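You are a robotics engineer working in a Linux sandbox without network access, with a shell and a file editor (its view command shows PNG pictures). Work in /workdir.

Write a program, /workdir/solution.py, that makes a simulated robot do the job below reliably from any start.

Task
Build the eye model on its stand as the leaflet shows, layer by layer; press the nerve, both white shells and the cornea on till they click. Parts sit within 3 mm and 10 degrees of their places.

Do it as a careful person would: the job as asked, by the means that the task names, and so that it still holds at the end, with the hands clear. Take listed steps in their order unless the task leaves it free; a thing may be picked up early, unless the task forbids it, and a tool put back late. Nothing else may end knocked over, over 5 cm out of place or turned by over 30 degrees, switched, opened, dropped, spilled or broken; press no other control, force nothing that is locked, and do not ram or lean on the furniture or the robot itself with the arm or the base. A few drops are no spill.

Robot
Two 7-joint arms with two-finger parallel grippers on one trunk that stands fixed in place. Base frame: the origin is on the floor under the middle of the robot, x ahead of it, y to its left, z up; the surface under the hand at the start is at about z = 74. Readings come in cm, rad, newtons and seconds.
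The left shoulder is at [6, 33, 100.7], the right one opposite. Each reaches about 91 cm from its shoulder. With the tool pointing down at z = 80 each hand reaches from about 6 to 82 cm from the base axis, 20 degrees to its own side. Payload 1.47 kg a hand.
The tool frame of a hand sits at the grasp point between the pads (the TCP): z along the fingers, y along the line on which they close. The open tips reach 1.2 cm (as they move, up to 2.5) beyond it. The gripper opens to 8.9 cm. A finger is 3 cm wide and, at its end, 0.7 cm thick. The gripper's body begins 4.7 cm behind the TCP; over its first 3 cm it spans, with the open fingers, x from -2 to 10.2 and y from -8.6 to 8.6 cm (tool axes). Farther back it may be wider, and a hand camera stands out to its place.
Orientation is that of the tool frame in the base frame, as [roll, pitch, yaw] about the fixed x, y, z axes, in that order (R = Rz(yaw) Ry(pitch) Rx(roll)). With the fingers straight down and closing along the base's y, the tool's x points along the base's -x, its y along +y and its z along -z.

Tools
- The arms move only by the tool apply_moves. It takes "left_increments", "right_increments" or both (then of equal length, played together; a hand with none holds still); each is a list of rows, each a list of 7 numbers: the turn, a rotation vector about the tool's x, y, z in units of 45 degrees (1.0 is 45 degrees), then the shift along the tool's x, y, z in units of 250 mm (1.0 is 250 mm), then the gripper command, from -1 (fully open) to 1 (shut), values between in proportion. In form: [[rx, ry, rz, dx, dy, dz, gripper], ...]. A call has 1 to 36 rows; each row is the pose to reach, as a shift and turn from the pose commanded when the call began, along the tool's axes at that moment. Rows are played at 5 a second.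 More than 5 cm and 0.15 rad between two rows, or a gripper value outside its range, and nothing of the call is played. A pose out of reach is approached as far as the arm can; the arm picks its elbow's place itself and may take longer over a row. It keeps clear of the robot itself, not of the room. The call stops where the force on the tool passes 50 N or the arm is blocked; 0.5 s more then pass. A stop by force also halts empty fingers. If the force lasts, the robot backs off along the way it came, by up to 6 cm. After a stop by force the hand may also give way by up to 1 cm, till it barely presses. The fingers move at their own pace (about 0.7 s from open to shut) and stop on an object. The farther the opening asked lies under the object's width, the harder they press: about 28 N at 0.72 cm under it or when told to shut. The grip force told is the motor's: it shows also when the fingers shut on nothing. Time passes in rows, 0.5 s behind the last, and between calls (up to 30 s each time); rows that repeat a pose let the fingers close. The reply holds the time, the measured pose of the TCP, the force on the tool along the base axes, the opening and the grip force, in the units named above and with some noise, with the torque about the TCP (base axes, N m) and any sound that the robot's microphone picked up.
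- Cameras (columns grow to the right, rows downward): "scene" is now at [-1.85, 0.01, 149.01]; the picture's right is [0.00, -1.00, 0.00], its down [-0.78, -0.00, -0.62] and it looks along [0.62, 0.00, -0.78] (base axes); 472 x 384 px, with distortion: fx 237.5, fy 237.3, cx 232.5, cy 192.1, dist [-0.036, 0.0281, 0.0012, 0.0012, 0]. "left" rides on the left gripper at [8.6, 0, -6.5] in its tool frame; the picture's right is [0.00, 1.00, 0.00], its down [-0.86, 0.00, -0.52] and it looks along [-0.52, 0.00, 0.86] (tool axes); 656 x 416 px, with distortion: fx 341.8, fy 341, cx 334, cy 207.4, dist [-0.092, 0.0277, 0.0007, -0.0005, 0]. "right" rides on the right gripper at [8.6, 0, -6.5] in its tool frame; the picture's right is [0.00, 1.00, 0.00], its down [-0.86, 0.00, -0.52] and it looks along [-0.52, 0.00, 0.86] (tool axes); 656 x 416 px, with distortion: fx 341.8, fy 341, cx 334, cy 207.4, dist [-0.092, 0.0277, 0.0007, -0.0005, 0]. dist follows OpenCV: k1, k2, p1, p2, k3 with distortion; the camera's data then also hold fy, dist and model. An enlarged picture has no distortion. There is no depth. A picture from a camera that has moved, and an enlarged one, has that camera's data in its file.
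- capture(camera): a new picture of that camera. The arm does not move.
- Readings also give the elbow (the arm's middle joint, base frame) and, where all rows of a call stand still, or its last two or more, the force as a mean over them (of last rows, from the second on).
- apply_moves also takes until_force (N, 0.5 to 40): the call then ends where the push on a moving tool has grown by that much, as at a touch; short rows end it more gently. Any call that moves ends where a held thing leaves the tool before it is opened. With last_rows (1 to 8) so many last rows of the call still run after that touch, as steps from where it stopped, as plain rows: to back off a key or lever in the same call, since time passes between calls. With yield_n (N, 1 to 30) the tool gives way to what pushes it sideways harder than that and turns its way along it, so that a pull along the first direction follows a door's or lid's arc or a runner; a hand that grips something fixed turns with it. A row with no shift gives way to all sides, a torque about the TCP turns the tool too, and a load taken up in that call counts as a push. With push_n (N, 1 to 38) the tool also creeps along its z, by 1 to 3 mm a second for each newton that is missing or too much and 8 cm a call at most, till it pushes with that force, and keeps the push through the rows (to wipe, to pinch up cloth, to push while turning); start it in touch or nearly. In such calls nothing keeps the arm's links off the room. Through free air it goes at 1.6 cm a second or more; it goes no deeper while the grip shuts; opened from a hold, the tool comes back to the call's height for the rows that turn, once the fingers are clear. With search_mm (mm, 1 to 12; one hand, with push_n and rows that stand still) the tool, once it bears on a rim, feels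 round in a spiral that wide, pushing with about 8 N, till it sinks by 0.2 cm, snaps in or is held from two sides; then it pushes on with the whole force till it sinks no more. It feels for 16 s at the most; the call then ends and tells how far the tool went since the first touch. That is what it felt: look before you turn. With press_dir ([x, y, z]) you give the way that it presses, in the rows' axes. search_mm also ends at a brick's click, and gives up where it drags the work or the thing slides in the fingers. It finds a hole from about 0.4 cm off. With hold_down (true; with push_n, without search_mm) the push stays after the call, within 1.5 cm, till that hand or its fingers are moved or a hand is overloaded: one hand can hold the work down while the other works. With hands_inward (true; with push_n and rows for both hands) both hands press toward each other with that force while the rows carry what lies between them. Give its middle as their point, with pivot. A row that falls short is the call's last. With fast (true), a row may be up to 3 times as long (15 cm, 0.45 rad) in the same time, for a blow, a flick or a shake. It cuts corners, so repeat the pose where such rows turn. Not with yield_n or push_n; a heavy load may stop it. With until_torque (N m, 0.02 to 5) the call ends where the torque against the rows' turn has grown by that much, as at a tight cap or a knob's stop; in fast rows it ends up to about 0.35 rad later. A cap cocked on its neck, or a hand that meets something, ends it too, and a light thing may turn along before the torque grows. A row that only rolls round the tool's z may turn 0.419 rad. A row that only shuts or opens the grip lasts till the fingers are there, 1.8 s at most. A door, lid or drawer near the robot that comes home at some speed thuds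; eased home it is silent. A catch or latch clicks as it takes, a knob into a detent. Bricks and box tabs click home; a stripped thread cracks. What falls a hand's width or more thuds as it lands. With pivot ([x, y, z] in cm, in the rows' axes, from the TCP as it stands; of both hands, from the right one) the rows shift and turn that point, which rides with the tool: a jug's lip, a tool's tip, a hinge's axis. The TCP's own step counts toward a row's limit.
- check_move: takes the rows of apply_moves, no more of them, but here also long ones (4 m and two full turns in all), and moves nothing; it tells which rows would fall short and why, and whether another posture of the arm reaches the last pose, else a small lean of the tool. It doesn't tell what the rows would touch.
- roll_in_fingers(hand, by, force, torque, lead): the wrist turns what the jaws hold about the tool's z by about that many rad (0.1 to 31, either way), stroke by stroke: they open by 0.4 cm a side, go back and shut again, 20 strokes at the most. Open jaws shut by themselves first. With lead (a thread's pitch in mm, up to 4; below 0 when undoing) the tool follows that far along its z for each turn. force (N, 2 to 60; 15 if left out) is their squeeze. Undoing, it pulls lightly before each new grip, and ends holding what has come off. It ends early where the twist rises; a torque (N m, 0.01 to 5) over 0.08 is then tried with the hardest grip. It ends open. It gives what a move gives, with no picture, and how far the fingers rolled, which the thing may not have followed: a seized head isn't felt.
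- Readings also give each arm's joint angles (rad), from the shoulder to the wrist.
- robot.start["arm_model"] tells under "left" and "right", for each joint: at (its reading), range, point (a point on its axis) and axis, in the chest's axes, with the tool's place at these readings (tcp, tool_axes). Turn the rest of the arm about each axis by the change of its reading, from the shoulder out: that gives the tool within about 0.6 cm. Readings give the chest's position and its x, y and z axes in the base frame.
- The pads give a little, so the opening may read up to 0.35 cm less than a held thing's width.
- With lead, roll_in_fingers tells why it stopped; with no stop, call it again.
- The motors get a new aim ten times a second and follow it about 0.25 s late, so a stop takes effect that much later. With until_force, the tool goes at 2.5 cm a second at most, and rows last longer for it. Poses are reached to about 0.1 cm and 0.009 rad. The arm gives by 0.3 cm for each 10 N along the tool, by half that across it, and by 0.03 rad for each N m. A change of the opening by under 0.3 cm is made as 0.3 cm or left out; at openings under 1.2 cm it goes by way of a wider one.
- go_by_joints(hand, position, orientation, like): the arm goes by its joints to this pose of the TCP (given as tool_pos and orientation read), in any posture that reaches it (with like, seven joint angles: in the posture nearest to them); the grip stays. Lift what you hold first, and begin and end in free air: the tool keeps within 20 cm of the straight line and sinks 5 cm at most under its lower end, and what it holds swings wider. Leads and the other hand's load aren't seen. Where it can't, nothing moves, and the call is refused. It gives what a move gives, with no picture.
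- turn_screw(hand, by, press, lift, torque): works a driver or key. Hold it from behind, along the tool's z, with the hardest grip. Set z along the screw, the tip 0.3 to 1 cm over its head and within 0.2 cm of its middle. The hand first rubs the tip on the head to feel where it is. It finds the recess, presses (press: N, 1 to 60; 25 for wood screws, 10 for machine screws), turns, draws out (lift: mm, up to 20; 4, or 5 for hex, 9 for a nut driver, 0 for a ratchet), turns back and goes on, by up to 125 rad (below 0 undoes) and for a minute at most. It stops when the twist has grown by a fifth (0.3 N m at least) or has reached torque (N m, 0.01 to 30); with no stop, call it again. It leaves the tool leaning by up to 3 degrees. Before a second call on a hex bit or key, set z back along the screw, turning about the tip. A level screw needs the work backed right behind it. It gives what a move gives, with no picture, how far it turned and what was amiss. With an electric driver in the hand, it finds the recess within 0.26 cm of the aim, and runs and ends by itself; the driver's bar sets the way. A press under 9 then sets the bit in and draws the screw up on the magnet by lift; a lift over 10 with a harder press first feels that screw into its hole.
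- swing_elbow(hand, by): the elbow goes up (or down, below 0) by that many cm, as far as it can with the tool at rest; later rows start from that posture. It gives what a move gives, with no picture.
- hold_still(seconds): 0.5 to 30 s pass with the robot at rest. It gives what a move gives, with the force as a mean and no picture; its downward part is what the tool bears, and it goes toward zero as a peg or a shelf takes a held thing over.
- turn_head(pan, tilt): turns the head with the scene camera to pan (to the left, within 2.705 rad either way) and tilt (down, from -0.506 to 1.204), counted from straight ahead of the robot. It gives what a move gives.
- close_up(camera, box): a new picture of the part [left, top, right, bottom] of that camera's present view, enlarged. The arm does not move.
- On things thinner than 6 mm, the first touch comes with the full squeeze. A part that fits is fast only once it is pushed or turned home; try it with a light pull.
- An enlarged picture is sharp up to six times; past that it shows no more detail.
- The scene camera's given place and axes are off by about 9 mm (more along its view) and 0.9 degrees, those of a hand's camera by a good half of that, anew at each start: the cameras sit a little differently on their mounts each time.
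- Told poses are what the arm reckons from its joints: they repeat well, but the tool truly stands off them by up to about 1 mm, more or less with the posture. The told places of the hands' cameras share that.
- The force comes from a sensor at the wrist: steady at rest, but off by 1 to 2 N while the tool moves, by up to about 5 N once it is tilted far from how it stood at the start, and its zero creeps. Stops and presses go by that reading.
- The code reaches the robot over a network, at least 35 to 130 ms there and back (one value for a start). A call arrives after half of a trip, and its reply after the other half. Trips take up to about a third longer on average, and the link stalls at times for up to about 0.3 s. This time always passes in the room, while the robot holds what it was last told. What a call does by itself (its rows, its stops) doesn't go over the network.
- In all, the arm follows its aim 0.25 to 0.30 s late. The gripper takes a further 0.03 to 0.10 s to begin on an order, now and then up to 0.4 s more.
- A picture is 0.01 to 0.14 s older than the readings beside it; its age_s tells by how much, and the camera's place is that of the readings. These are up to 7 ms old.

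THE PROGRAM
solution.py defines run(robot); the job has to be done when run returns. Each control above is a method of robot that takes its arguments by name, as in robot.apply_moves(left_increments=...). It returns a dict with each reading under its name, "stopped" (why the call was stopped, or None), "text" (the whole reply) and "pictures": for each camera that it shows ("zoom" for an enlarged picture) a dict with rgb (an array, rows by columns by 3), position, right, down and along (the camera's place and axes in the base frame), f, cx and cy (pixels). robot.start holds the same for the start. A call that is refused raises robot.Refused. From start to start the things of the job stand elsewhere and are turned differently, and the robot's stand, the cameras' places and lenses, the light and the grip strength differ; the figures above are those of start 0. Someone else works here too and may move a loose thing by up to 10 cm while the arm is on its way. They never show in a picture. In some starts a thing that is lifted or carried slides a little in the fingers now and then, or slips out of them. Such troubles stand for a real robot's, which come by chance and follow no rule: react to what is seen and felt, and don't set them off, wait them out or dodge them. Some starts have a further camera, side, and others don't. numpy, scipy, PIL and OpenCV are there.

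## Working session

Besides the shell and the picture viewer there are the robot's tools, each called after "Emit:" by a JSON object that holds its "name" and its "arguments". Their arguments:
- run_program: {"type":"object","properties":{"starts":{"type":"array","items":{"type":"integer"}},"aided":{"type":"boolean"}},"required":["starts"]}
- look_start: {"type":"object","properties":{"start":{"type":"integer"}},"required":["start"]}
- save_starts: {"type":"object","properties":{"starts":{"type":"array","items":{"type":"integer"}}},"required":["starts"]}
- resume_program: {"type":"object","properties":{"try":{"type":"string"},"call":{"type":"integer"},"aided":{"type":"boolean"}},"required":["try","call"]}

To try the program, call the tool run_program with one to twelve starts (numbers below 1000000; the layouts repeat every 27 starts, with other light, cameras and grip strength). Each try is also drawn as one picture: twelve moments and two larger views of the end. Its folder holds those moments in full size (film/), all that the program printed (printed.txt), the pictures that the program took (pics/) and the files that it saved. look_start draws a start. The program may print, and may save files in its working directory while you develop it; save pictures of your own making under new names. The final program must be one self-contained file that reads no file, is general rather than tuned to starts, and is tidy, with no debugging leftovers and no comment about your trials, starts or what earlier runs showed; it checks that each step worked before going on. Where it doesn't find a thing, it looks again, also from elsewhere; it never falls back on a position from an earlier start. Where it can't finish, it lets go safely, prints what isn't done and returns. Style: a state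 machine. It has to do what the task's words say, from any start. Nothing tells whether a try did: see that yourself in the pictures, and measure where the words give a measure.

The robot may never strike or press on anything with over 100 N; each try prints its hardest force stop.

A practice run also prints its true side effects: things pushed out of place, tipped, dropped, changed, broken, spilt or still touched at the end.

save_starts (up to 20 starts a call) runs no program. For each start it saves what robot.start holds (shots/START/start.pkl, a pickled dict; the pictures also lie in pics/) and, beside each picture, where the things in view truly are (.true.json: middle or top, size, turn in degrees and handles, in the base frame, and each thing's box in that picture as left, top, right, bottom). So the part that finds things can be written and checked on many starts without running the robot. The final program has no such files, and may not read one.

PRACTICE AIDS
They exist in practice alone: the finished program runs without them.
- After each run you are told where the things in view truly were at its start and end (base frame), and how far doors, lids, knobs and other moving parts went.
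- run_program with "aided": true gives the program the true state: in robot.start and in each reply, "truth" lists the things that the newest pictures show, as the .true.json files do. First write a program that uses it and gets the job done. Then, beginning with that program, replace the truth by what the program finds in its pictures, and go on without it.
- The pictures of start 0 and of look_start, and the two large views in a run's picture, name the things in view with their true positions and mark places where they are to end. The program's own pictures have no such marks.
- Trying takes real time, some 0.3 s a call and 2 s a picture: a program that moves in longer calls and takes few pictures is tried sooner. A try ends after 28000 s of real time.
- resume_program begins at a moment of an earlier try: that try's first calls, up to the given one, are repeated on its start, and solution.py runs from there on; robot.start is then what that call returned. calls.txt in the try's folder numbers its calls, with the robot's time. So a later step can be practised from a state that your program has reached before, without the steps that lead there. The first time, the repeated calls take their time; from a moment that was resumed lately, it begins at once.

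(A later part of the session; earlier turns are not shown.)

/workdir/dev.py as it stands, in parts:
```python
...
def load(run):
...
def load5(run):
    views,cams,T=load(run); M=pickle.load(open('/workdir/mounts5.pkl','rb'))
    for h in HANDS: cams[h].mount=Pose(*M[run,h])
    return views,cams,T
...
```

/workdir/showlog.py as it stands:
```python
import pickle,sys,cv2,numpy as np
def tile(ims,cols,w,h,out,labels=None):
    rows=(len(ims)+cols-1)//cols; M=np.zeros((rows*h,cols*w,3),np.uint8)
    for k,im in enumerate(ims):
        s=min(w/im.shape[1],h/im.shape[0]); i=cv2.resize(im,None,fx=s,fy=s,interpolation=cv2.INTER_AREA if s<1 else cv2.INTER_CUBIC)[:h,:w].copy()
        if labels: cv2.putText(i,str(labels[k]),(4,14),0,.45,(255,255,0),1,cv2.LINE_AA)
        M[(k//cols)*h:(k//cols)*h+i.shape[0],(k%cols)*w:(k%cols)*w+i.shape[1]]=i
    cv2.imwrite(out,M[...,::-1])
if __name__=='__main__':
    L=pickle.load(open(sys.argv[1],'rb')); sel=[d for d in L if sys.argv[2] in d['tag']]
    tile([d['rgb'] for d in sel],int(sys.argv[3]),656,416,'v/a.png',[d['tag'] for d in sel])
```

```bash
cd /workdir && cat src/34_survey.py src/40_hand.py build.sh exp/logger.py exp/collect1.py dev.py
```

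```text
# ---------------------------------------------------------------- finding things on the table

CELL = 0.25
MAP = grid(np.arange(25, 100, CELL), np.arange(-65, 65, CELL))

# Ranges of log(red / green), log(green / blue) and log brightness, each relative to the bare table.
COLOURS = {
    "stand": ((-0.1, 0.15), (-0.2, 0.1), (-9, -0.7)),
    "nerve": ((-0.05, 0.33), (0.45, 9), (-1.2, 9)),
    "back shell": ((0.01, 0.14), (-0.05, 0.1), (0.0, 9)),
    "choroid": ((0.25, 9), (-0.15, 0.2), (-9, -0.65)),
    "retina": ((0.35, 9), (0.28, 9), (-1.6, 9)),
    "vitreous": ((-0.24, -0.035), (-0.17, 0.02), (-0.55, 9)),
    "lens": ((-0.03, 0.17), (0.08, 0.45), (0.05, 9)),
    "ring": ((0.25, 9), (-0.3, 0.1), (-0.9, 9)),
    "iris": ((-9, -0.2), (-9, -0.12), (-1.5, 9)),
    "front shell": ((0.0, 0.14), (-0.06, 0.1), (0.08, 9)),
    "cornea": ((-0.24, -0.035), (-0.17, 0.02), (-0.55, 9)),
}

BOARD = vec(9.5, 8.5, 0.8)  # half length, half width, thickness
# What stands on each board: place, outer radius, inner radius and height.
FIXTURES = (
    ((4.9, 4.2, 0.4, 0, 0.6), (-4.75, 4.2, 1.05, 0, 0.8), (-6.2, -4.5, 0.88, 0.5, 1.1), (-1.0, -4.5, 0.8, 0, 0.8),
     (4.95, -4.5, 1.97, 1.65, 0.25)),
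    ((5.5, 4.5, 1.87, 1.55, 0.25), (-0.55, 4.5, 1.74, 1.4, 0.25), (-6.2, 4.5, 0.5, 0, 0.8), (-5.5, -4.5, 1.64, 1.35, 0.25)))


def map_points(z):
    return np.dstack([MAP, np.full(MAP.shape[:2], z)])


def map_index(points):
    index = np.round((points[..., :2] - MAP[0, 0]) / CELL).astype(int)
    return tuple(np.moveaxis(np.clip(index, 0, np.array(MAP.shape[:2]) - 1), -1, 0))


def disc(radius):
    return cv2.getStructuringElement(cv2.MORPH_ELLIPSE, (2 * int(radius / CELL) + 1,) * 2)


def hues(view, points):
    colour = np.log(view.sample(points)) - view.camera.white
    return colour @ np.array([[1, 0, 1 / 3], [-1, 1, 1 / 3], [0, -1, 1 / 3]])


def from_above(view, z):
    """The hues of the map at height z, and where the view covers it."""
    if z not in view.maps:
        points = map_points(z)
        covered = view.shows(points, 0.25) & (np.linalg.norm(points - view.eye, axis=2) < 2.2 * (view.eye[2] - z))
        view.maps[z] = cv2.GaussianBlur(hues(view, points).astype(np.float32), (0, 0), 0.6), covered
    return view.maps[z]


def likeness(name, hue):
    low, high = np.array(COLOURS[name], np.float32).T
    return np.clip(0.5 + np.minimum(hue - low, high - hue) / (0.03, 0.03, 0.2), 0, 1).prod(-1)


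def merged(views, z, measure):
    """The mean of a measure of the hues over the views, and where any of them covers the map."""
    maps = [from_above(view, z) for view in views]
    count = sum(covered.astype(np.float32) for _, covered in maps)
    return (sum(measure(hue) * covered for hue, covered in maps) / np.maximum(count, 1)).astype(np.float32), count > 0


def candidates(name, views, table, count=4):
    """Places where a blot has the colour and the size of the part, best first."""
    shape, z = SHAPES[name], round(table + (1.2 if name == "stand" else 2.0), 1)
    alike, _ = merged(views, z, lambda hue: likeness(name, hue))
    radius = max(shape.radius, 1.3)
    inner, outer = (cv2.filter2D(alike, -1, disc(r).astype(np.float32)) for r in (radius, shape.reach + 2))
    score = inner / disc(radius).sum() - (outer - inner) / (disc(shape.reach + 2).sum() - disc(radius).sum())
    found = []
    while len(found) < count and score.max() > 0.12:
        place = MAP[np.unravel_index(score.argmax(), score.shape)]
        found.append(vec(*place, z))
        score[np.linalg.norm(MAP - place, axis=2) < shape.reach + 1.5] = 0
    return found


def colour_share(body, view):
    """How much of the body's middle has its colour."""
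    points = facing_grid(view, body.centre, 0.7 * body.shape.radius, 0.1)[0]
    return float(likeness(body.name, cv2.blur(hues(view, points), (3, 3))).mean())


def find_boards(views, table):
    """The two dark boards, each as its pose and its fixtures."""
    dark, covered = merged(views, round(table + BOARD[2], 1), lambda hue: np.clip(-(hue[..., 2] + 0.2) / 0.3, 0, 1))
    light, _ = merged(views, round(table + BOARD[2] + 0.4, 1), lambda hue: hue[..., 2])
    steps = grid(*[np.arange(-56, 57) * CELL] * 2)
    yaws, scores = np.arange(-90, 90, 2), []
    for yaw in yaws:
        out = (np.abs(steps @ turn(UP, yaw)[:2, :2]) - BOARD[:2]).max(2)
        band = -np.sign(out) * np.clip(1.2 - np.abs(out), 0, 1)
        scores.append(cv2.filter2D((dark - 0.5) * covered, -1, (band / np.abs(band).sum()).astype(np.float32)))
    scores, boards = np.array(scores), []
    while len(boards) < 2 and scores.max() > 0.15:
        k, *index = np.unravel_index(scores.argmax(), scores.shape)
        place = MAP[tuple(index)]
        scores[:, np.linalg.norm(MAP - place, axis=2) < 16] = 0
        around = np.array([turn(UP, a) @ X for a in range(0, 360, 20)])

        def gleam(choice):
            pose, fixtures = choice
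            return np.mean([light[map_index(pose @ (vec(x, y, 0) + around * (outer + inner) / 2))].mean()
                            for x, y, outer, inner, _ in fixtures])

        boards.append(max(((Pose((*place, table + BOARD[2]), turn(UP, yaws[k] + flip)), fixtures)
                           for flip in (0, 180) for fixtures in FIXTURES), key=gleam))
    return boards


def bare_table(views, table):
    """Where the map is smooth table: flooded from the robot's side, up to any edge."""
    bare = np.zeros(MAP.shape[:2], bool)
    for view in views:
        hue, covered = from_above(view, round(table, 1))
        slope = np.linalg.norm(np.stack(np.gradient(hue, axis=(0, 1))), axis=(0, 3))
        smooth = covered & (slope < 0.045) & (np.abs(hue[..., :2]).max(2) < 0.13) & (hue[..., 2] > -0.6)
        smooth = cv2.morphologyEx(smooth.astype(np.uint8), cv2.MORPH_OPEN, disc(0.5))
        _, labels = cv2.connectedComponents(smooth, connectivity=4)
        near = np.unique(labels[(MAP[..., 0] < view.eye[0] + 6) & (smooth > 0)])
        bare |= np.isin(labels, near)
    return bare


# ---------------------------------------------------------------- the hands

FINGERS_DOWN = np.diag([-1.0, 1.0, -1.0])
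TIDY_POSTURE = [0.1, -0.3, 0.0, 2.2, 0.0, 1.2, -2.6]


def tool_axes(yaw, lean=0.0):
    """Fingers down with the camera towards the robot, turned by yaw; a lean lowers the camera."""
    return turn(UP, yaw) @ FINGERS_DOWN @ turn(Y, -lean)


class Hand:
    """One arm. Poses are those of the fingers, as the hand's camera reports them."""

    def __init__(self, robot, side):
        self.robot, self.side, self.sign = robot, side, 1 if side == "left" else -1
        self.shoulder = vec(*robot.start["chest position"]) + robot.start["arm_model"][side]["point"][0]
        self.camera, self.offset, self.asked = Camera(), Pose(), WIDEST
        self._note(robot.start)

    def _note(self, reply):
        self.reply = reply
        self.told = Pose(reply[self.side + "_tool_pos"],
                         Rotation.from_euler("xyz", reply[self.side + "_orientation"]).as_matrix())
        self.pose = self.told @ self.offset
        self.opening = reply[self.side + "_opening"]
        self.joints = reply[self.side + "_joint angles"]

    def look(self):
        view = View(self.robot.capture(camera=self.side)["pictures"][self.side], self.camera, self.opening)
        self.pose, self.offset = view.tool, self.told.inverse() @ view.tool
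        return view

    def zoom(self, point, radius):
        """An enlarged picture of what lies round the point, or None if the camera doesn't face it."""
        wide = View(self.robot.start["pictures"][self.side], self.camera, self.opening)
        wide.tool = self.pose
        if not wide.frames(point):
            return None
        around = wide.project(point + radius * frame_on(unit(point - wide.eye))[:, :2].T[[0, 0, 1, 1]] * vec(1, -1, 1, -1)[:, None])
        middle = wide.project(point)
        half = max(np.linalg.norm(around - middle, axis=1).max(), 20)
        box = np.concatenate([np.maximum(middle - half, 0), np.minimum(middle + half, wide.size)])
        view = View(self.robot.close_up(camera=self.side, box=box.tolist())["pictures"]["zoom"], self.camera, self.opening)
        self.pose, self.offset = view.tool, self.told.inverse() @ view.tool
        return view

    def winding(self, pose):
        """How far the wrist is rolled from its stop (0 to 360 degrees), and the tool's lean as a rotation vector."""
        lean = swing(-UP, pose.axes[:, 2])
        yaw = heading(-lean.T @ pose.axes[:, 0])
        return self.sign * (yaw - self._bearing(pose.at, lean)) % 360, rotvec(lean)

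    def _bearing(self, at, lean):
        return heading(at + 25 * lean[:, 2] - self.shoulder)

    def _path(self, goals, step, degrees):
        """Poses through the goals. The wrist rolls the way round that stays off its stop."""
        at, (wound, lean) = self.pose.at, self.winding(self.pose)
        wound += 360 * round((180 + np.degrees(self.joints[6]) - wound) / 360)
        poses = []
        for goal in goals:
            goal_wound, goal_lean = self.winding(goal)
            if abs(goal_wound - wound) > 335:
                goal_wound -= np.copysign(360, goal_wound - wound)
            swept = abs(self.sign * (goal_wound - wound) + self._bearing(goal.at, rotation(goal_lean))
                        - self._bearing(at, rotation(lean))) + np.degrees(norm(goal_lean - lean))
            count = int(max(norm(goal.at - at) / step, swept / degrees)) + 1
            start_yaw = self._bearing(at, rotation(lean)) + self.sign * wound
            goal_yaw = self._bearing(goal.at, rotation(goal_lean)) + self.sign * goal_wound
            for k in np.arange(1, count + 1) / count:
                axes = rotation(lean + k * (goal_lean - lean)) @ tool_axes(start_yaw + k * (goal_yaw - start_yaw))
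                poses.append(Pose(at + k * (goal.at - at), axes))
            at, wound, lean = goal.at, goal_wound, goal_lean
        return poses

    def _rows(self, poses, start, openings=None):
        rows = []
        for pose, opening in zip(poses, openings or [self.asked] * len(poses)):
            step = start.inverse() @ pose
            grip = float(np.clip(1 - 2 * opening / WIDEST, -1, 1))
            rows.append([*(rotvec(step.axes) / (np.pi / 4)).tolist(), *(step.at / 25).tolist(), grip])
        return {self.side + "_increments": rows}

    def _play(self, poses, openings=None, **options):
        self._note(self.robot.apply_moves(**self._rows(poses, self.pose, openings), **options))
        return not self.reply["stopped"]

    def reaches(self, *goals):
        reply = self.robot.check_move(**self._rows(self._path(goals, 30, 40), self.pose))
        return not any("fall short" in key for key in reply)

    def go(self, *goals, step=4.0, opening=None, **options):
        """Moves through the goals; tells whether the last one was reached."""
        self.asked = self.asked if opening is None else min(opening, WIDEST)
        poses = self._path(goals, step, 8.0)
        for first in range(0, len(poses), 22):
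            if not self._play(poses[first:first + 22], **options):
                return False
        return norm(self.pose.at - goals[-1].at) < 0.4 and norm(rotvec(self.pose.axes.T @ goals[-1].axes)) < 0.04

    def go_by_joints(self, goal):
        try:
            self._note(self.robot.go_by_joints(hand=self.side, position=goal.at.tolist(), like=TIDY_POSTURE,
                                               orientation=Rotation.from_matrix(goal.axes).as_euler("xyz").tolist()))
        except self.robot.Refused:
            return self.go(goal)
        return not self.reply["stopped"]

    def set_fingers(self, opening, step=0.35):
        """Opens or shuts the fingers gently."""
        start, self.asked = self.opening, min(opening, WIDEST)
        count = min(int(abs(self.asked - start) / step) + 1, 8)
        openings = np.linspace(start, self.asked, count + 1)[1:].tolist() + [self.asked]
        self._play([self.pose] * len(openings), openings)

    def push(self, force, rows=4, **options):
        self._play([self.pose] * rows, push_n=force, **options)


#!/bin/bash
# build.sh [extra files]: concatenates the sources (or the given list) into solution.py
cd /workdir; cat "$@" > solution.py; python -m py_compile solution.py && wc -l solution.py
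import pickle, time
np.set_printoptions(suppress=True, linewidth=200, precision=2)
class Logger:
    """dev only: records calls and pictures"""
    def __init__(s, robot):
        s.r=robot; s.start=robot.start; s.Refused=robot.Refused; s.tag=''; s.f=open('log.pkl','wb'); s.n=0; s.read={k:v for k,v in robot.start.items() if k not in('pictures','text')}
        pickle.dump(dict(call='start',reply=robot.start),s.f)
    def __getattr__(s,name):
        def call(**kw):
            r=getattr(s.r,name)(**kw); s.n+=1
            if 'left_tool_pos' in r: s.read={k:v for k,v in r.items() if k not in('pictures','text')}
            pickle.dump(dict(call=name,n=s.n,kw=kw,reply=dict(r),tag=s.tag,read=s.read),s.f); s.f.flush()
            return r
        return call
NAMES={'model stand':'stand','choroid cup':'choroid','retina cup':'retina','vitreous body':'vitreous','model lens':'lens','ciliary ring':'ring','iris disc':'iris','optic nerve':'nerve','back sclera shell':'back shell','front sclera shell':'front shell','cornea':'cornea'}

def look_pose(point, distance, axes):
    return Pose(point - axes @ (CAMERA @ (UP*distance)), axes)
def run(robot):
    robot=Logger(robot); H={s:Hand(robot,s) for s in HANDS}; T={}
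    def note():
        pass
    for t in robot.start['truth']: T[t['name']]=t
    for h in H.values():
        ok=h.go_by_joints(Pose((40,30*h.sign,103),tool_axes(25*h.sign))); print(h.side,ok,h.reply['time'],h.joints)
    for h in H.values():
        for k,(x,y,z) in enumerate([(47,27,108),(52,10,106)]):
            ax=tool_axes(10*h.sign,-15); ok=h.go(Pose(vec(x,y*h.sign,z)-ax@CAMERA.at,ax)); print(ok,h.reply['time'],h.joints)
            robot.tag=f'survey{k}'; r=robot.capture(camera=h.side)
            for t in r['truth']: T[t['name']]=t
            for n,t in T.items():
                if n in NAMES and (n=='model stand' or (n in ('choroid cup','ciliary ring','iris disc','optic nerve','back sclera shell'))==(h.side=='left')):
                    robot.tag=f'survey{k} {NAMES[n]}'; h.zoom(vec(*t['centre']),SHAPES[NAMES[n]].reach+1.6)
        c=vec(*T['model stand']['centre'])+UP
        ok=h.go(look_pose(c,17,tool_axes(10*h.sign))); print(ok,h.reply['time'],h.joints)
        robot.tag='close'; h.look(); robot.tag='close stand'; h.zoom(c,2.5)
        h.go(h.pose.shifted(UP*8),Pose((40,34*h.sign,100),tool_axes(25*h.sign)))
import glob,pickle,sys,time
for _f in sorted(glob.glob('/workdir/src/*.py')): exec(compile(open(_f).read(),_f,'exec'))
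from showlog import tile
np.set_printoptions(suppress=True,linewidth=200,precision=2)
NAMES={'model stand':'stand','choroid cup':'choroid','retina cup':'retina','vitreous body':'vitreous','model lens':'lens','ciliary ring':'ring','iris disc':'iris','optic nerve':'nerve','back sclera shell':'back shell','front sclera shell':'front shell','cornea':'cornea'}
def entries(run):
    with open(f'/workdir/runs/{run}/log.pkl','rb') as f:
        while True:
            try: yield pickle.load(f)
            except (EOFError,pickle.UnpicklingError): return
def load(run):
    cams={h:Camera() for h in HANDS}; views=[]; T={}
    for e in entries(run):
        r=e['reply']
        for t in r.get('truth') or []: T.setdefault(NAMES.get(t['name'],t['name']),t)
        if e['call'] in('capture','close_up'):
            h=e['kw']['camera']; d=r['pictures'][h if e['call']=='capture' else 'zoom']
            v=View(d,cams[h],e['read'][h+'_opening']); v.rgb=d['rgb']; v.tag=e['tag']; v.side=h; v.n=e['n']; v.wide=e['call']=='capture'; v.truth={NAMES.get(t['name'],t['name']):t for t in r.get('truth') or []}; views.append(v)
    return views,cams,T
def draw(v,bodies,k=1,cols=((0,255,0),(255,0,255),(0,255,255),(255,255,0))):
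    im=cv2.resize(v.rgb,None,fx=k,fy=k,interpolation=cv2.INTER_CUBIC)
    for i,b in enumerate(bodies):
        P=b.edges(v.eye,.15)[0] if hasattr(b,'edges') else b
        for u in (v.project(P)+.5)*k-.5: cv2.circle(im,(int(u[0]*16),int(u[1]*16)),18,cols[i%len(cols)],-1,cv2.LINE_AA,4)
    return im
RUNS5=[f'005_start{s}' for s in (27,28,29,30,31,32,34,36,37,38,39,40)]
def load5(run):
    views,cams,T=load(run); M=pickle.load(open('/workdir/mounts5.pkl','rb'))
    for h in HANDS: cams[h].mount=Pose(*M[run,h])
    return views,cams,T
def loadba(run):
    views,cams,T=load(run); M=pickle.load(open('/workdir/ba3.pkl','rb'))
    for h in HANDS: cams[h].mount=Pose(*M[run,h][:2])
    for v in views:
        off=M[run,v.side][2]; k=0 if v.tag[:7]=='survey0' else 1 if v.tag[:7]=='survey1' else 2; v.tool=v.tool.shifted(off[:3]+off[3+3*k:6+3*k])
    return views,cams,T
def facing(v,b,half,size=400,dots=True):
    P,ax=facing_grid(v,b.centre,half,2*half/size); im=np.clip(v.sample(P)-14,0,255).astype(np.uint8).copy()
    if dots:
        E=b.edges(v.eye,.15)[0]; t=unit(v.eye-b.centre); F=(E-b.centre)@ax.T*(norm(v.eye-b.centre)/((v.eye-E)@t))[:,None]/(2*half/size)+len(P)//2
        for u in F: cv2.circle(im,(int(u[1]*16),int(u[0]*16)),20,(0,255,0),-1,cv2.LINE_AA,4)
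    return im
def whiten(views,cams):
    for h in HANDS:
        vs=[v for v in views if v.side==h and v.wide and 'survey' in v.tag]; P=map_points(74)
        cams[h].white=np.median(np.log(np.vstack([v.sample(P)[v.shows(P)&(np.abs(MAP[...,1])<40)&(MAP[...,0]<65)] for v in vs])),0)
    return [v for v in views if v.wide and 'survey' in v.tag]
```

View /workdir/start0/pics/000_scene.png

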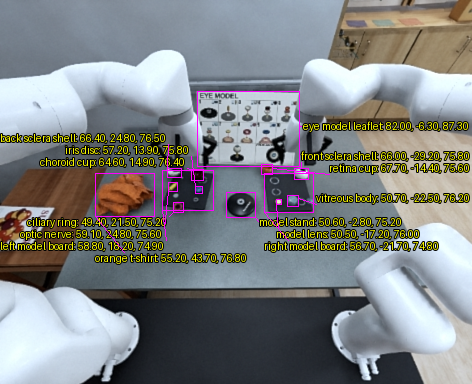

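```bash
cd /workdir && ls v | head -100; cat tr.py; cat t7.py; python - <<'E'
from dev import *
views,cams,T=load('005_start27')
for n,t in T.items(): print(n,t)
E
ls runs/005_start27; cat runs/005_start27/printed.txt | tail -30
```

```text
a.png
b.png
side.png
top.png
import json,glob,pickle
from collections import defaultdict
def truth(s):
    T={}
    for f in sorted(glob.glob(f'shots/{s}/pics/*.true.json')):
        for t in json.load(open(f))['things']: T[t['name']]=t
    return T
if __name__=='__main__':
    D=defaultdict(list)
    for s in range(14):
        for n,t in truth(s).items(): D[n].append((s,t))
    for n,l in D.items():
        print(n)
        for s,t in l: print('  ',s,t.get('centre'),t.get('size'),t.get('yaw'),t.get('tilt'),t.get('foot_top_z'))
    for s in range(14):
        st=pickle.load(open(f'shots/{s}/start.pkl','rb'))
        print(s,st['left_tool_pos'],st['left_orientation'],st['right_tool_pos'],st['right_orientation'],st['chest position'],st['head pan, tilt'],{k:(v['rgb'].shape,v['f']) for k,v in st['pictures'].items()})
from dev import *
ims=[]
for run in RUNS5:
    views,cams,T=load5(run); W=whiten(views,cams); o=[]; t=time.time()
    for n in SHAPES:
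        C=candidates(n,W,74.0,6); d=[norm(level(c-T[n]['centre'])) for c in C]; k=int(np.argmin(d)) if d else -1
        o.append('%s %d/%d %.1f'%(n[:3],k,len(C),d[k] if d else 99))
    t1=time.time(); B=find_boards(W,74.0); t2=time.time()
    for p,f in B:
        tr=T[HANDS[FIXTURES.index(f)]+' model board']; o.append('%.1f %.0f'%(norm(level(p.at-tr['centre'])),heading(p.axes[:,0])-tr['yaw']-90))
    print(run[9:],' | '.join(o),'t %.1f %.1f'%(t1-t,t2-t1))
    bare=bare_table(W,74.0); L,_=merged(W,74.0,lambda h:h[...,2]); im=np.clip(np.exp(L)*130,0,255).astype(np.uint8); im=np.dstack([im,im,im]); im[bare,1]=200; ims.append(im[::-1,::-1].copy())
tile(ims,4,480,277,'v/a.png')
stand {'name': 'model stand', 'centre': [50.6, -2.8, 75.2], 'size': [11.2, 11.2, 2.4], 'yaw': -33.0, 'tilt': 0, 'foot_top_z': [74.0, 76.4]}
choroid {'name': 'choroid cup', 'centre': [64.6, 14.9, 76.4], 'size': [5.2, 5.2, 2.7], 'yaw': 61.0, 'tilt': 10, 'foot_top_z': [74.5, 78.2]}
retina {'name': 'retina cup', 'centre': [67.7, -14.4, 75.6], 'size': [4.6, 4.6, 2.7], 'yaw': 78.0, 'tilt': 16, 'foot_top_z': [73.5, 77.7]}
vitreous {'name': 'vitreous body', 'centre': [50.7, -22.5, 76.2], 'size': [3.8, 3.8, 2.7], 'yaw': -14.0, 'tilt': 0, 'foot_top_z': [74.8, 77.5]}
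lens {'name': 'model lens', 'centre': [50.5, -17.2, 76.0], 'size': [2.1, 2.1, 0.9], 'yaw': -90.0, 'tilt': 0, 'foot_top_z': [75.6, 76.5]}
ring {'name': 'ciliary ring', 'centre': [49.4, 21.5, 75.2], 'size': [3.5, 3.5, 0.9], 'yaw': -62.0, 'tilt': 26, 'foot_top_z': [73.7, 76.6]}
iris {'name': 'iris disc', 'centre': [57.2, 13.9, 75.8], 'size': [2.8, 2.7, 0.4], 'yaw': -98.0, 'tilt': 0, 'foot_top_z': [75.6, 76.0]}
nerve {'name': 'optic nerve', 'centre': [59.1, 24.8, 75.6], 'size': [1.6, 1.6, 4.6], 'yaw': -126.0, 'tilt': 90, 'foot_top_z': [74.7, 76.5]}
back shell {'name': 'back sclera shell', 'centre': [66.4, 24.8, 76.5], 'size': [5.9, 5.9, 3.4], 'yaw': -161.0, 'tilt': 0, 'foot_top_z': [74.8, 78.2]}
front shell {'name': 'front sclera shell', 'centre': [66.0, -29.2, 75.8], 'size': [5.9, 5.9, 2.6], 'yaw': 106.0, 'tilt': 11, 'foot_top_z': [73.8, 77.9]}
cornea {'name': 'cornea', 'centre': [51.3, -29.7, 75.5], 'size': [2.9, 2.9, 1.4], 'yaw': 165.0, 'tilt': 0, 'foot_top_z': [74.8, 76.1]}
left model board {'name': 'left model board', 'centre': [58.8, 18.2, 74.9], 'size': [17.0, 19.0, 1.9], 'yaw': -98.0, 'tilt': 0, 'foot_top_z': [74.0, 75.9]}
right model board {'name': 'right model board', 'centre': [56.7, -21.7, 74.8], 'size': [17.0, 19.0, 1.6], 'yaw': -90.0, 'tilt': 0, 'foot_top_z': [74.0, 75.6]}
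orange t-shirt {'name': 'orange t-shirt', 'centre': [55.2, 43.7, 76.8], 'corners': [[46.1, 51.5, 75.3], [53.6, 32.7, 75.1], [66.8, 38.9, 74.7], [55.6, 53.7, 77.8]], 'top_z': 81.3, 'own_corners': [[48.9, 45.5, 74.2], [51.7, 36.8, 74.2], [54.8, 34.1, 74.1], [50.8, 51.9, 74.1]], 'lies_open': 0.2, 'neck': [65.1, 41.6, 74.2]}
eye model leaflet {'name': 'eye model leaflet', 'centre': [82.0, -6.3, 87.3], 'size': [42.0, 19.3, 26.5], 'yaw': -93.0, 'tilt': 0, 'foot_top_z': [74.0, 100.5]}
calls.txt
film
film.png
log.pkl
pics
printed.txt
solution.py
left True 2.1 [0.271, -0.473, -0.148, 2.304, -0.068, 1.307, -2.552]
right True 4.1 [0.271, -0.473, -0.148, 2.306, -0.07, 1.307, -2.553]
True 6.3 [0.274, 0.222, -0.234, 1.656, 0.106, 1.524, -2.944]
True 9.3 [0.4, 0.564, -0.093, 1.222, 0.169, 1.593, -2.669]
True 11.7 [0.74, 0.476, -0.07, 1.772, 0.044, 0.904, -2.316]
True 17.5 [0.278, 0.225, -0.237, 1.655, 0.106, 1.524, -2.941]
True 20.4 [0.398, 0.555, -0.094, 1.23, 0.176, 1.595, -2.677]
True 23.4 [0.677, 0.372, -0.089, 1.936, 0.044, 0.84, -2.395]
```

```bash
cd /workdir && cat showlog.py && python - <<'E'
from dev import *
views,cams,T=load5('005_start27')
ims=[v.rgb for v in views if v.tag.startswith('survey1 ')]+[v.rgb for v in views if v.tag=='close stand']
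tile(ims,5,260,260,'v/a.png')
tile([v.rgb for v in views if v.wide],2,656,416,'v/b.png')
E
```

```text
import pickle,sys,cv2,numpy as np
def tile(ims,cols,w,h,out,labels=None):
    rows=(len(ims)+cols-1)//cols; M=np.zeros((rows*h,cols*w,3),np.uint8)
    for k,im in enumerate(ims):
        s=min(w/im.shape[1],h/im.shape[0]); i=cv2.resize(im,None,fx=s,fy=s,interpolation=cv2.INTER_AREA if s<1 else cv2.INTER_CUBIC)[:h,:w].copy()
        if labels: cv2.putText(i,str(labels[k]),(4,14),0,.45,(255,255,0),1,cv2.LINE_AA)
        M[(k//cols)*h:(k//cols)*h+i.shape[0],(k%cols)*w:(k%cols)*w+i.shape[1]]=i
    cv2.imwrite(out,M[...,::-1])
if __name__=='__main__':
    L=pickle.load(open(sys.argv[1],'rb')); sel=[d for d in L if sys.argv[2] in d['tag']]
    tile([d['rgb'] for d in sel],int(sys.argv[3]),656,416,'v/a.png',[d['tag'] for d in sel])
```

View /workdir/v/a.png

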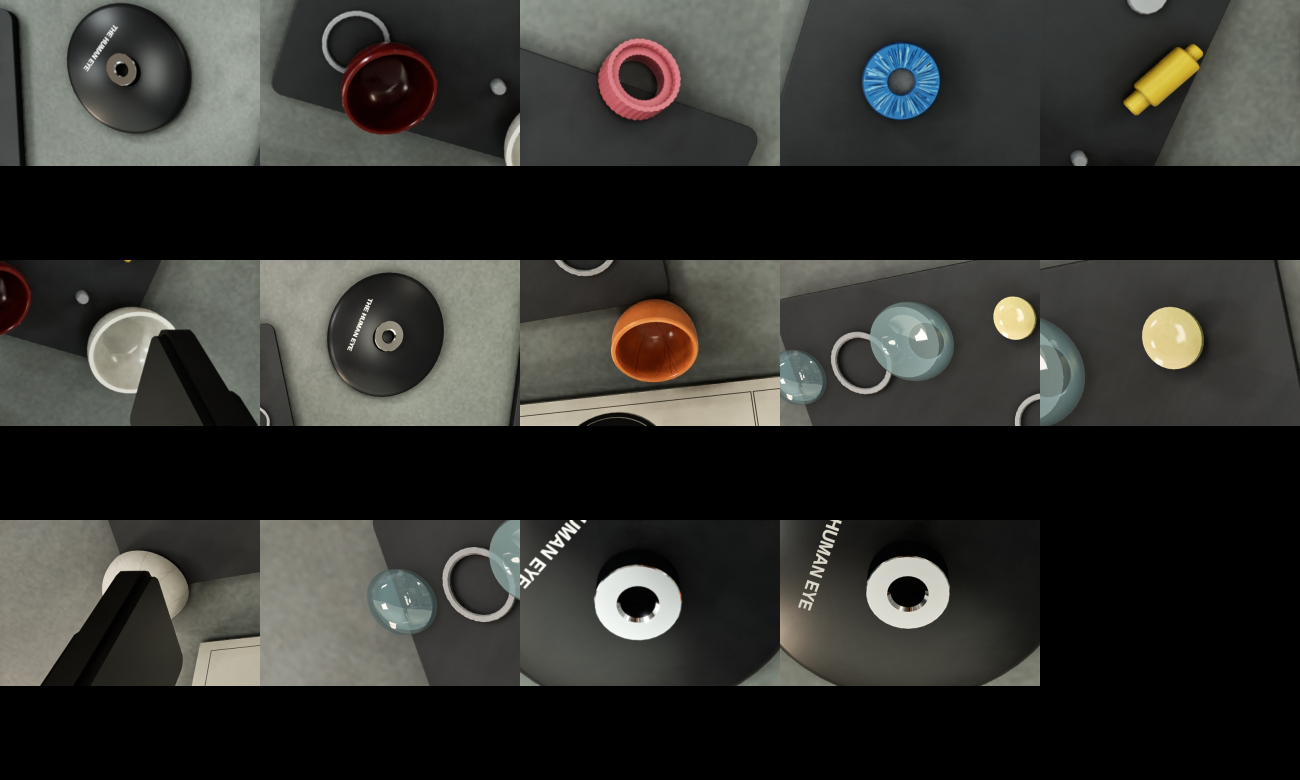

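View /workdir/v/b.png

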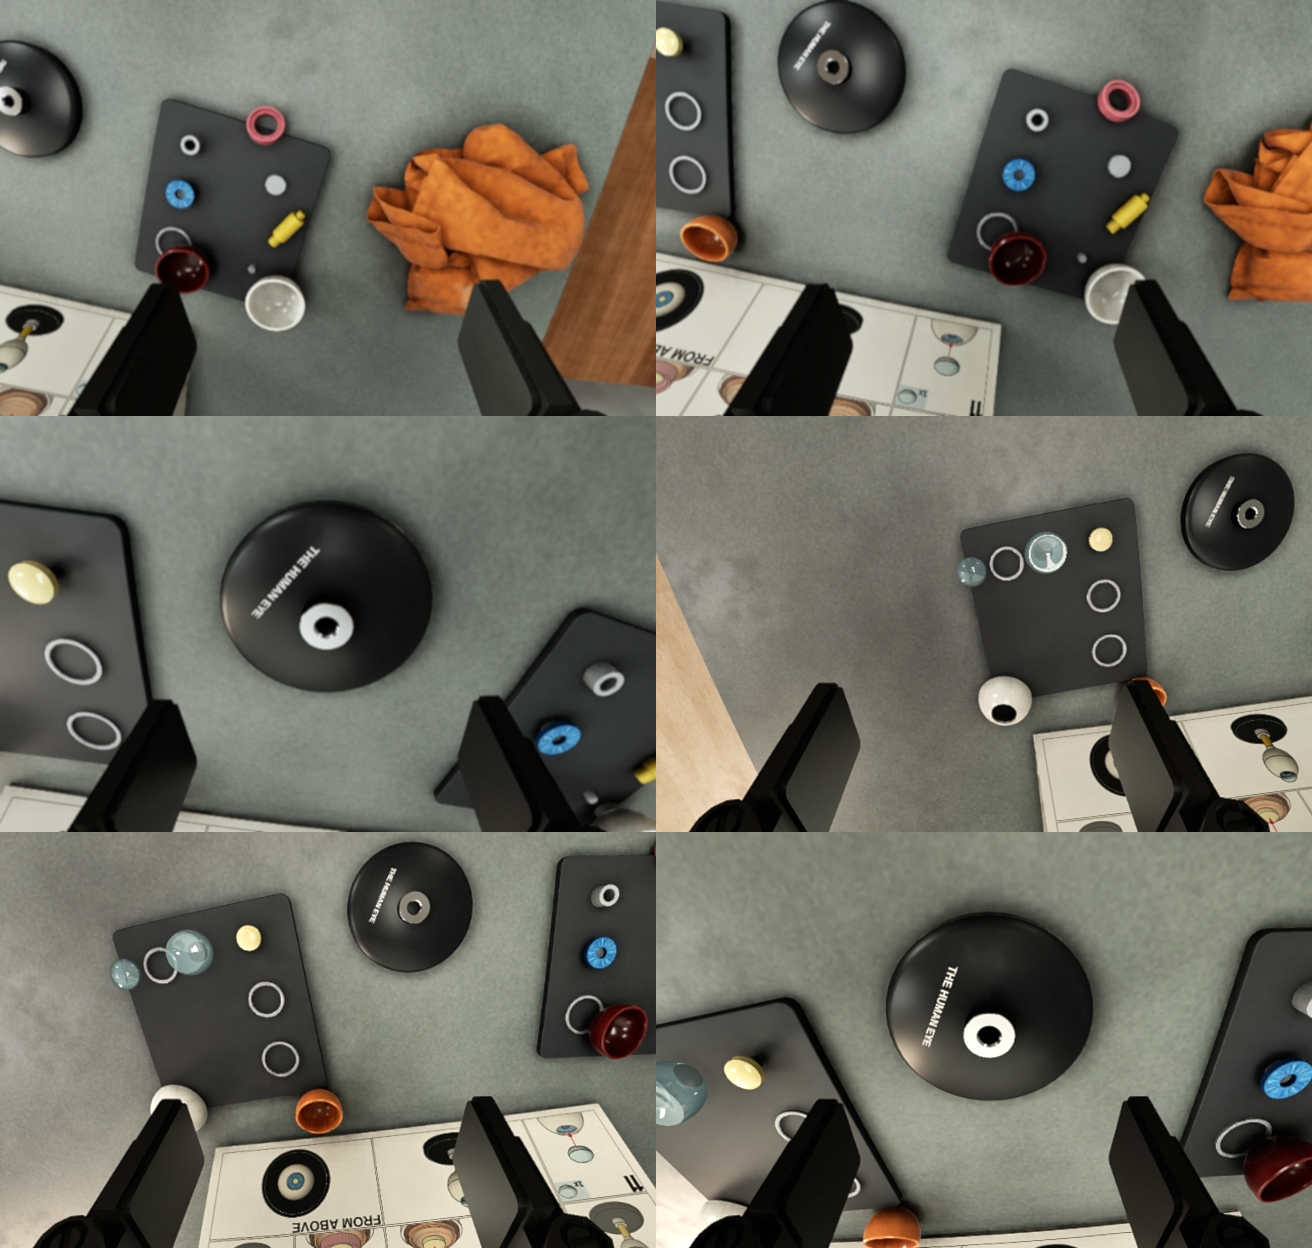

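```bash
cd /workdir && ls runs/005_start27/film runs/004_start6/film; python - <<'E'
from PIL import Image
import glob
for f in sorted(glob.glob('runs/005_start27/film/*'))[:3]+['runs/005_start27/film.png']: print(f,Image.open(f).size)
E
```

```text
runs/004_start6/film:
00_0s.png
01_6s.png
02_6s.png
03_12s.png
04_12s.png
05_17s.png
06_17s.png
07_23s.png
08_23s.png
09_28s.png
10_28s.png
11_32s.png

runs/005_start27/film:
00_0s.png
01_0s.png
02_6s.png
03_6s.png
04_12s.png
05_12s.png
06_17s.png
07_17s.png
08_23s.png
09_23s.png
10_28s.png
11_28s.png
runs/005_start27/film/00_0s.png (640, 400)
runs/005_start27/film/01_0s.png (640, 400)
runs/005_start27/film/02_6s.png (640, 400)
runs/005_start27/film.png (1280, 1000)
```

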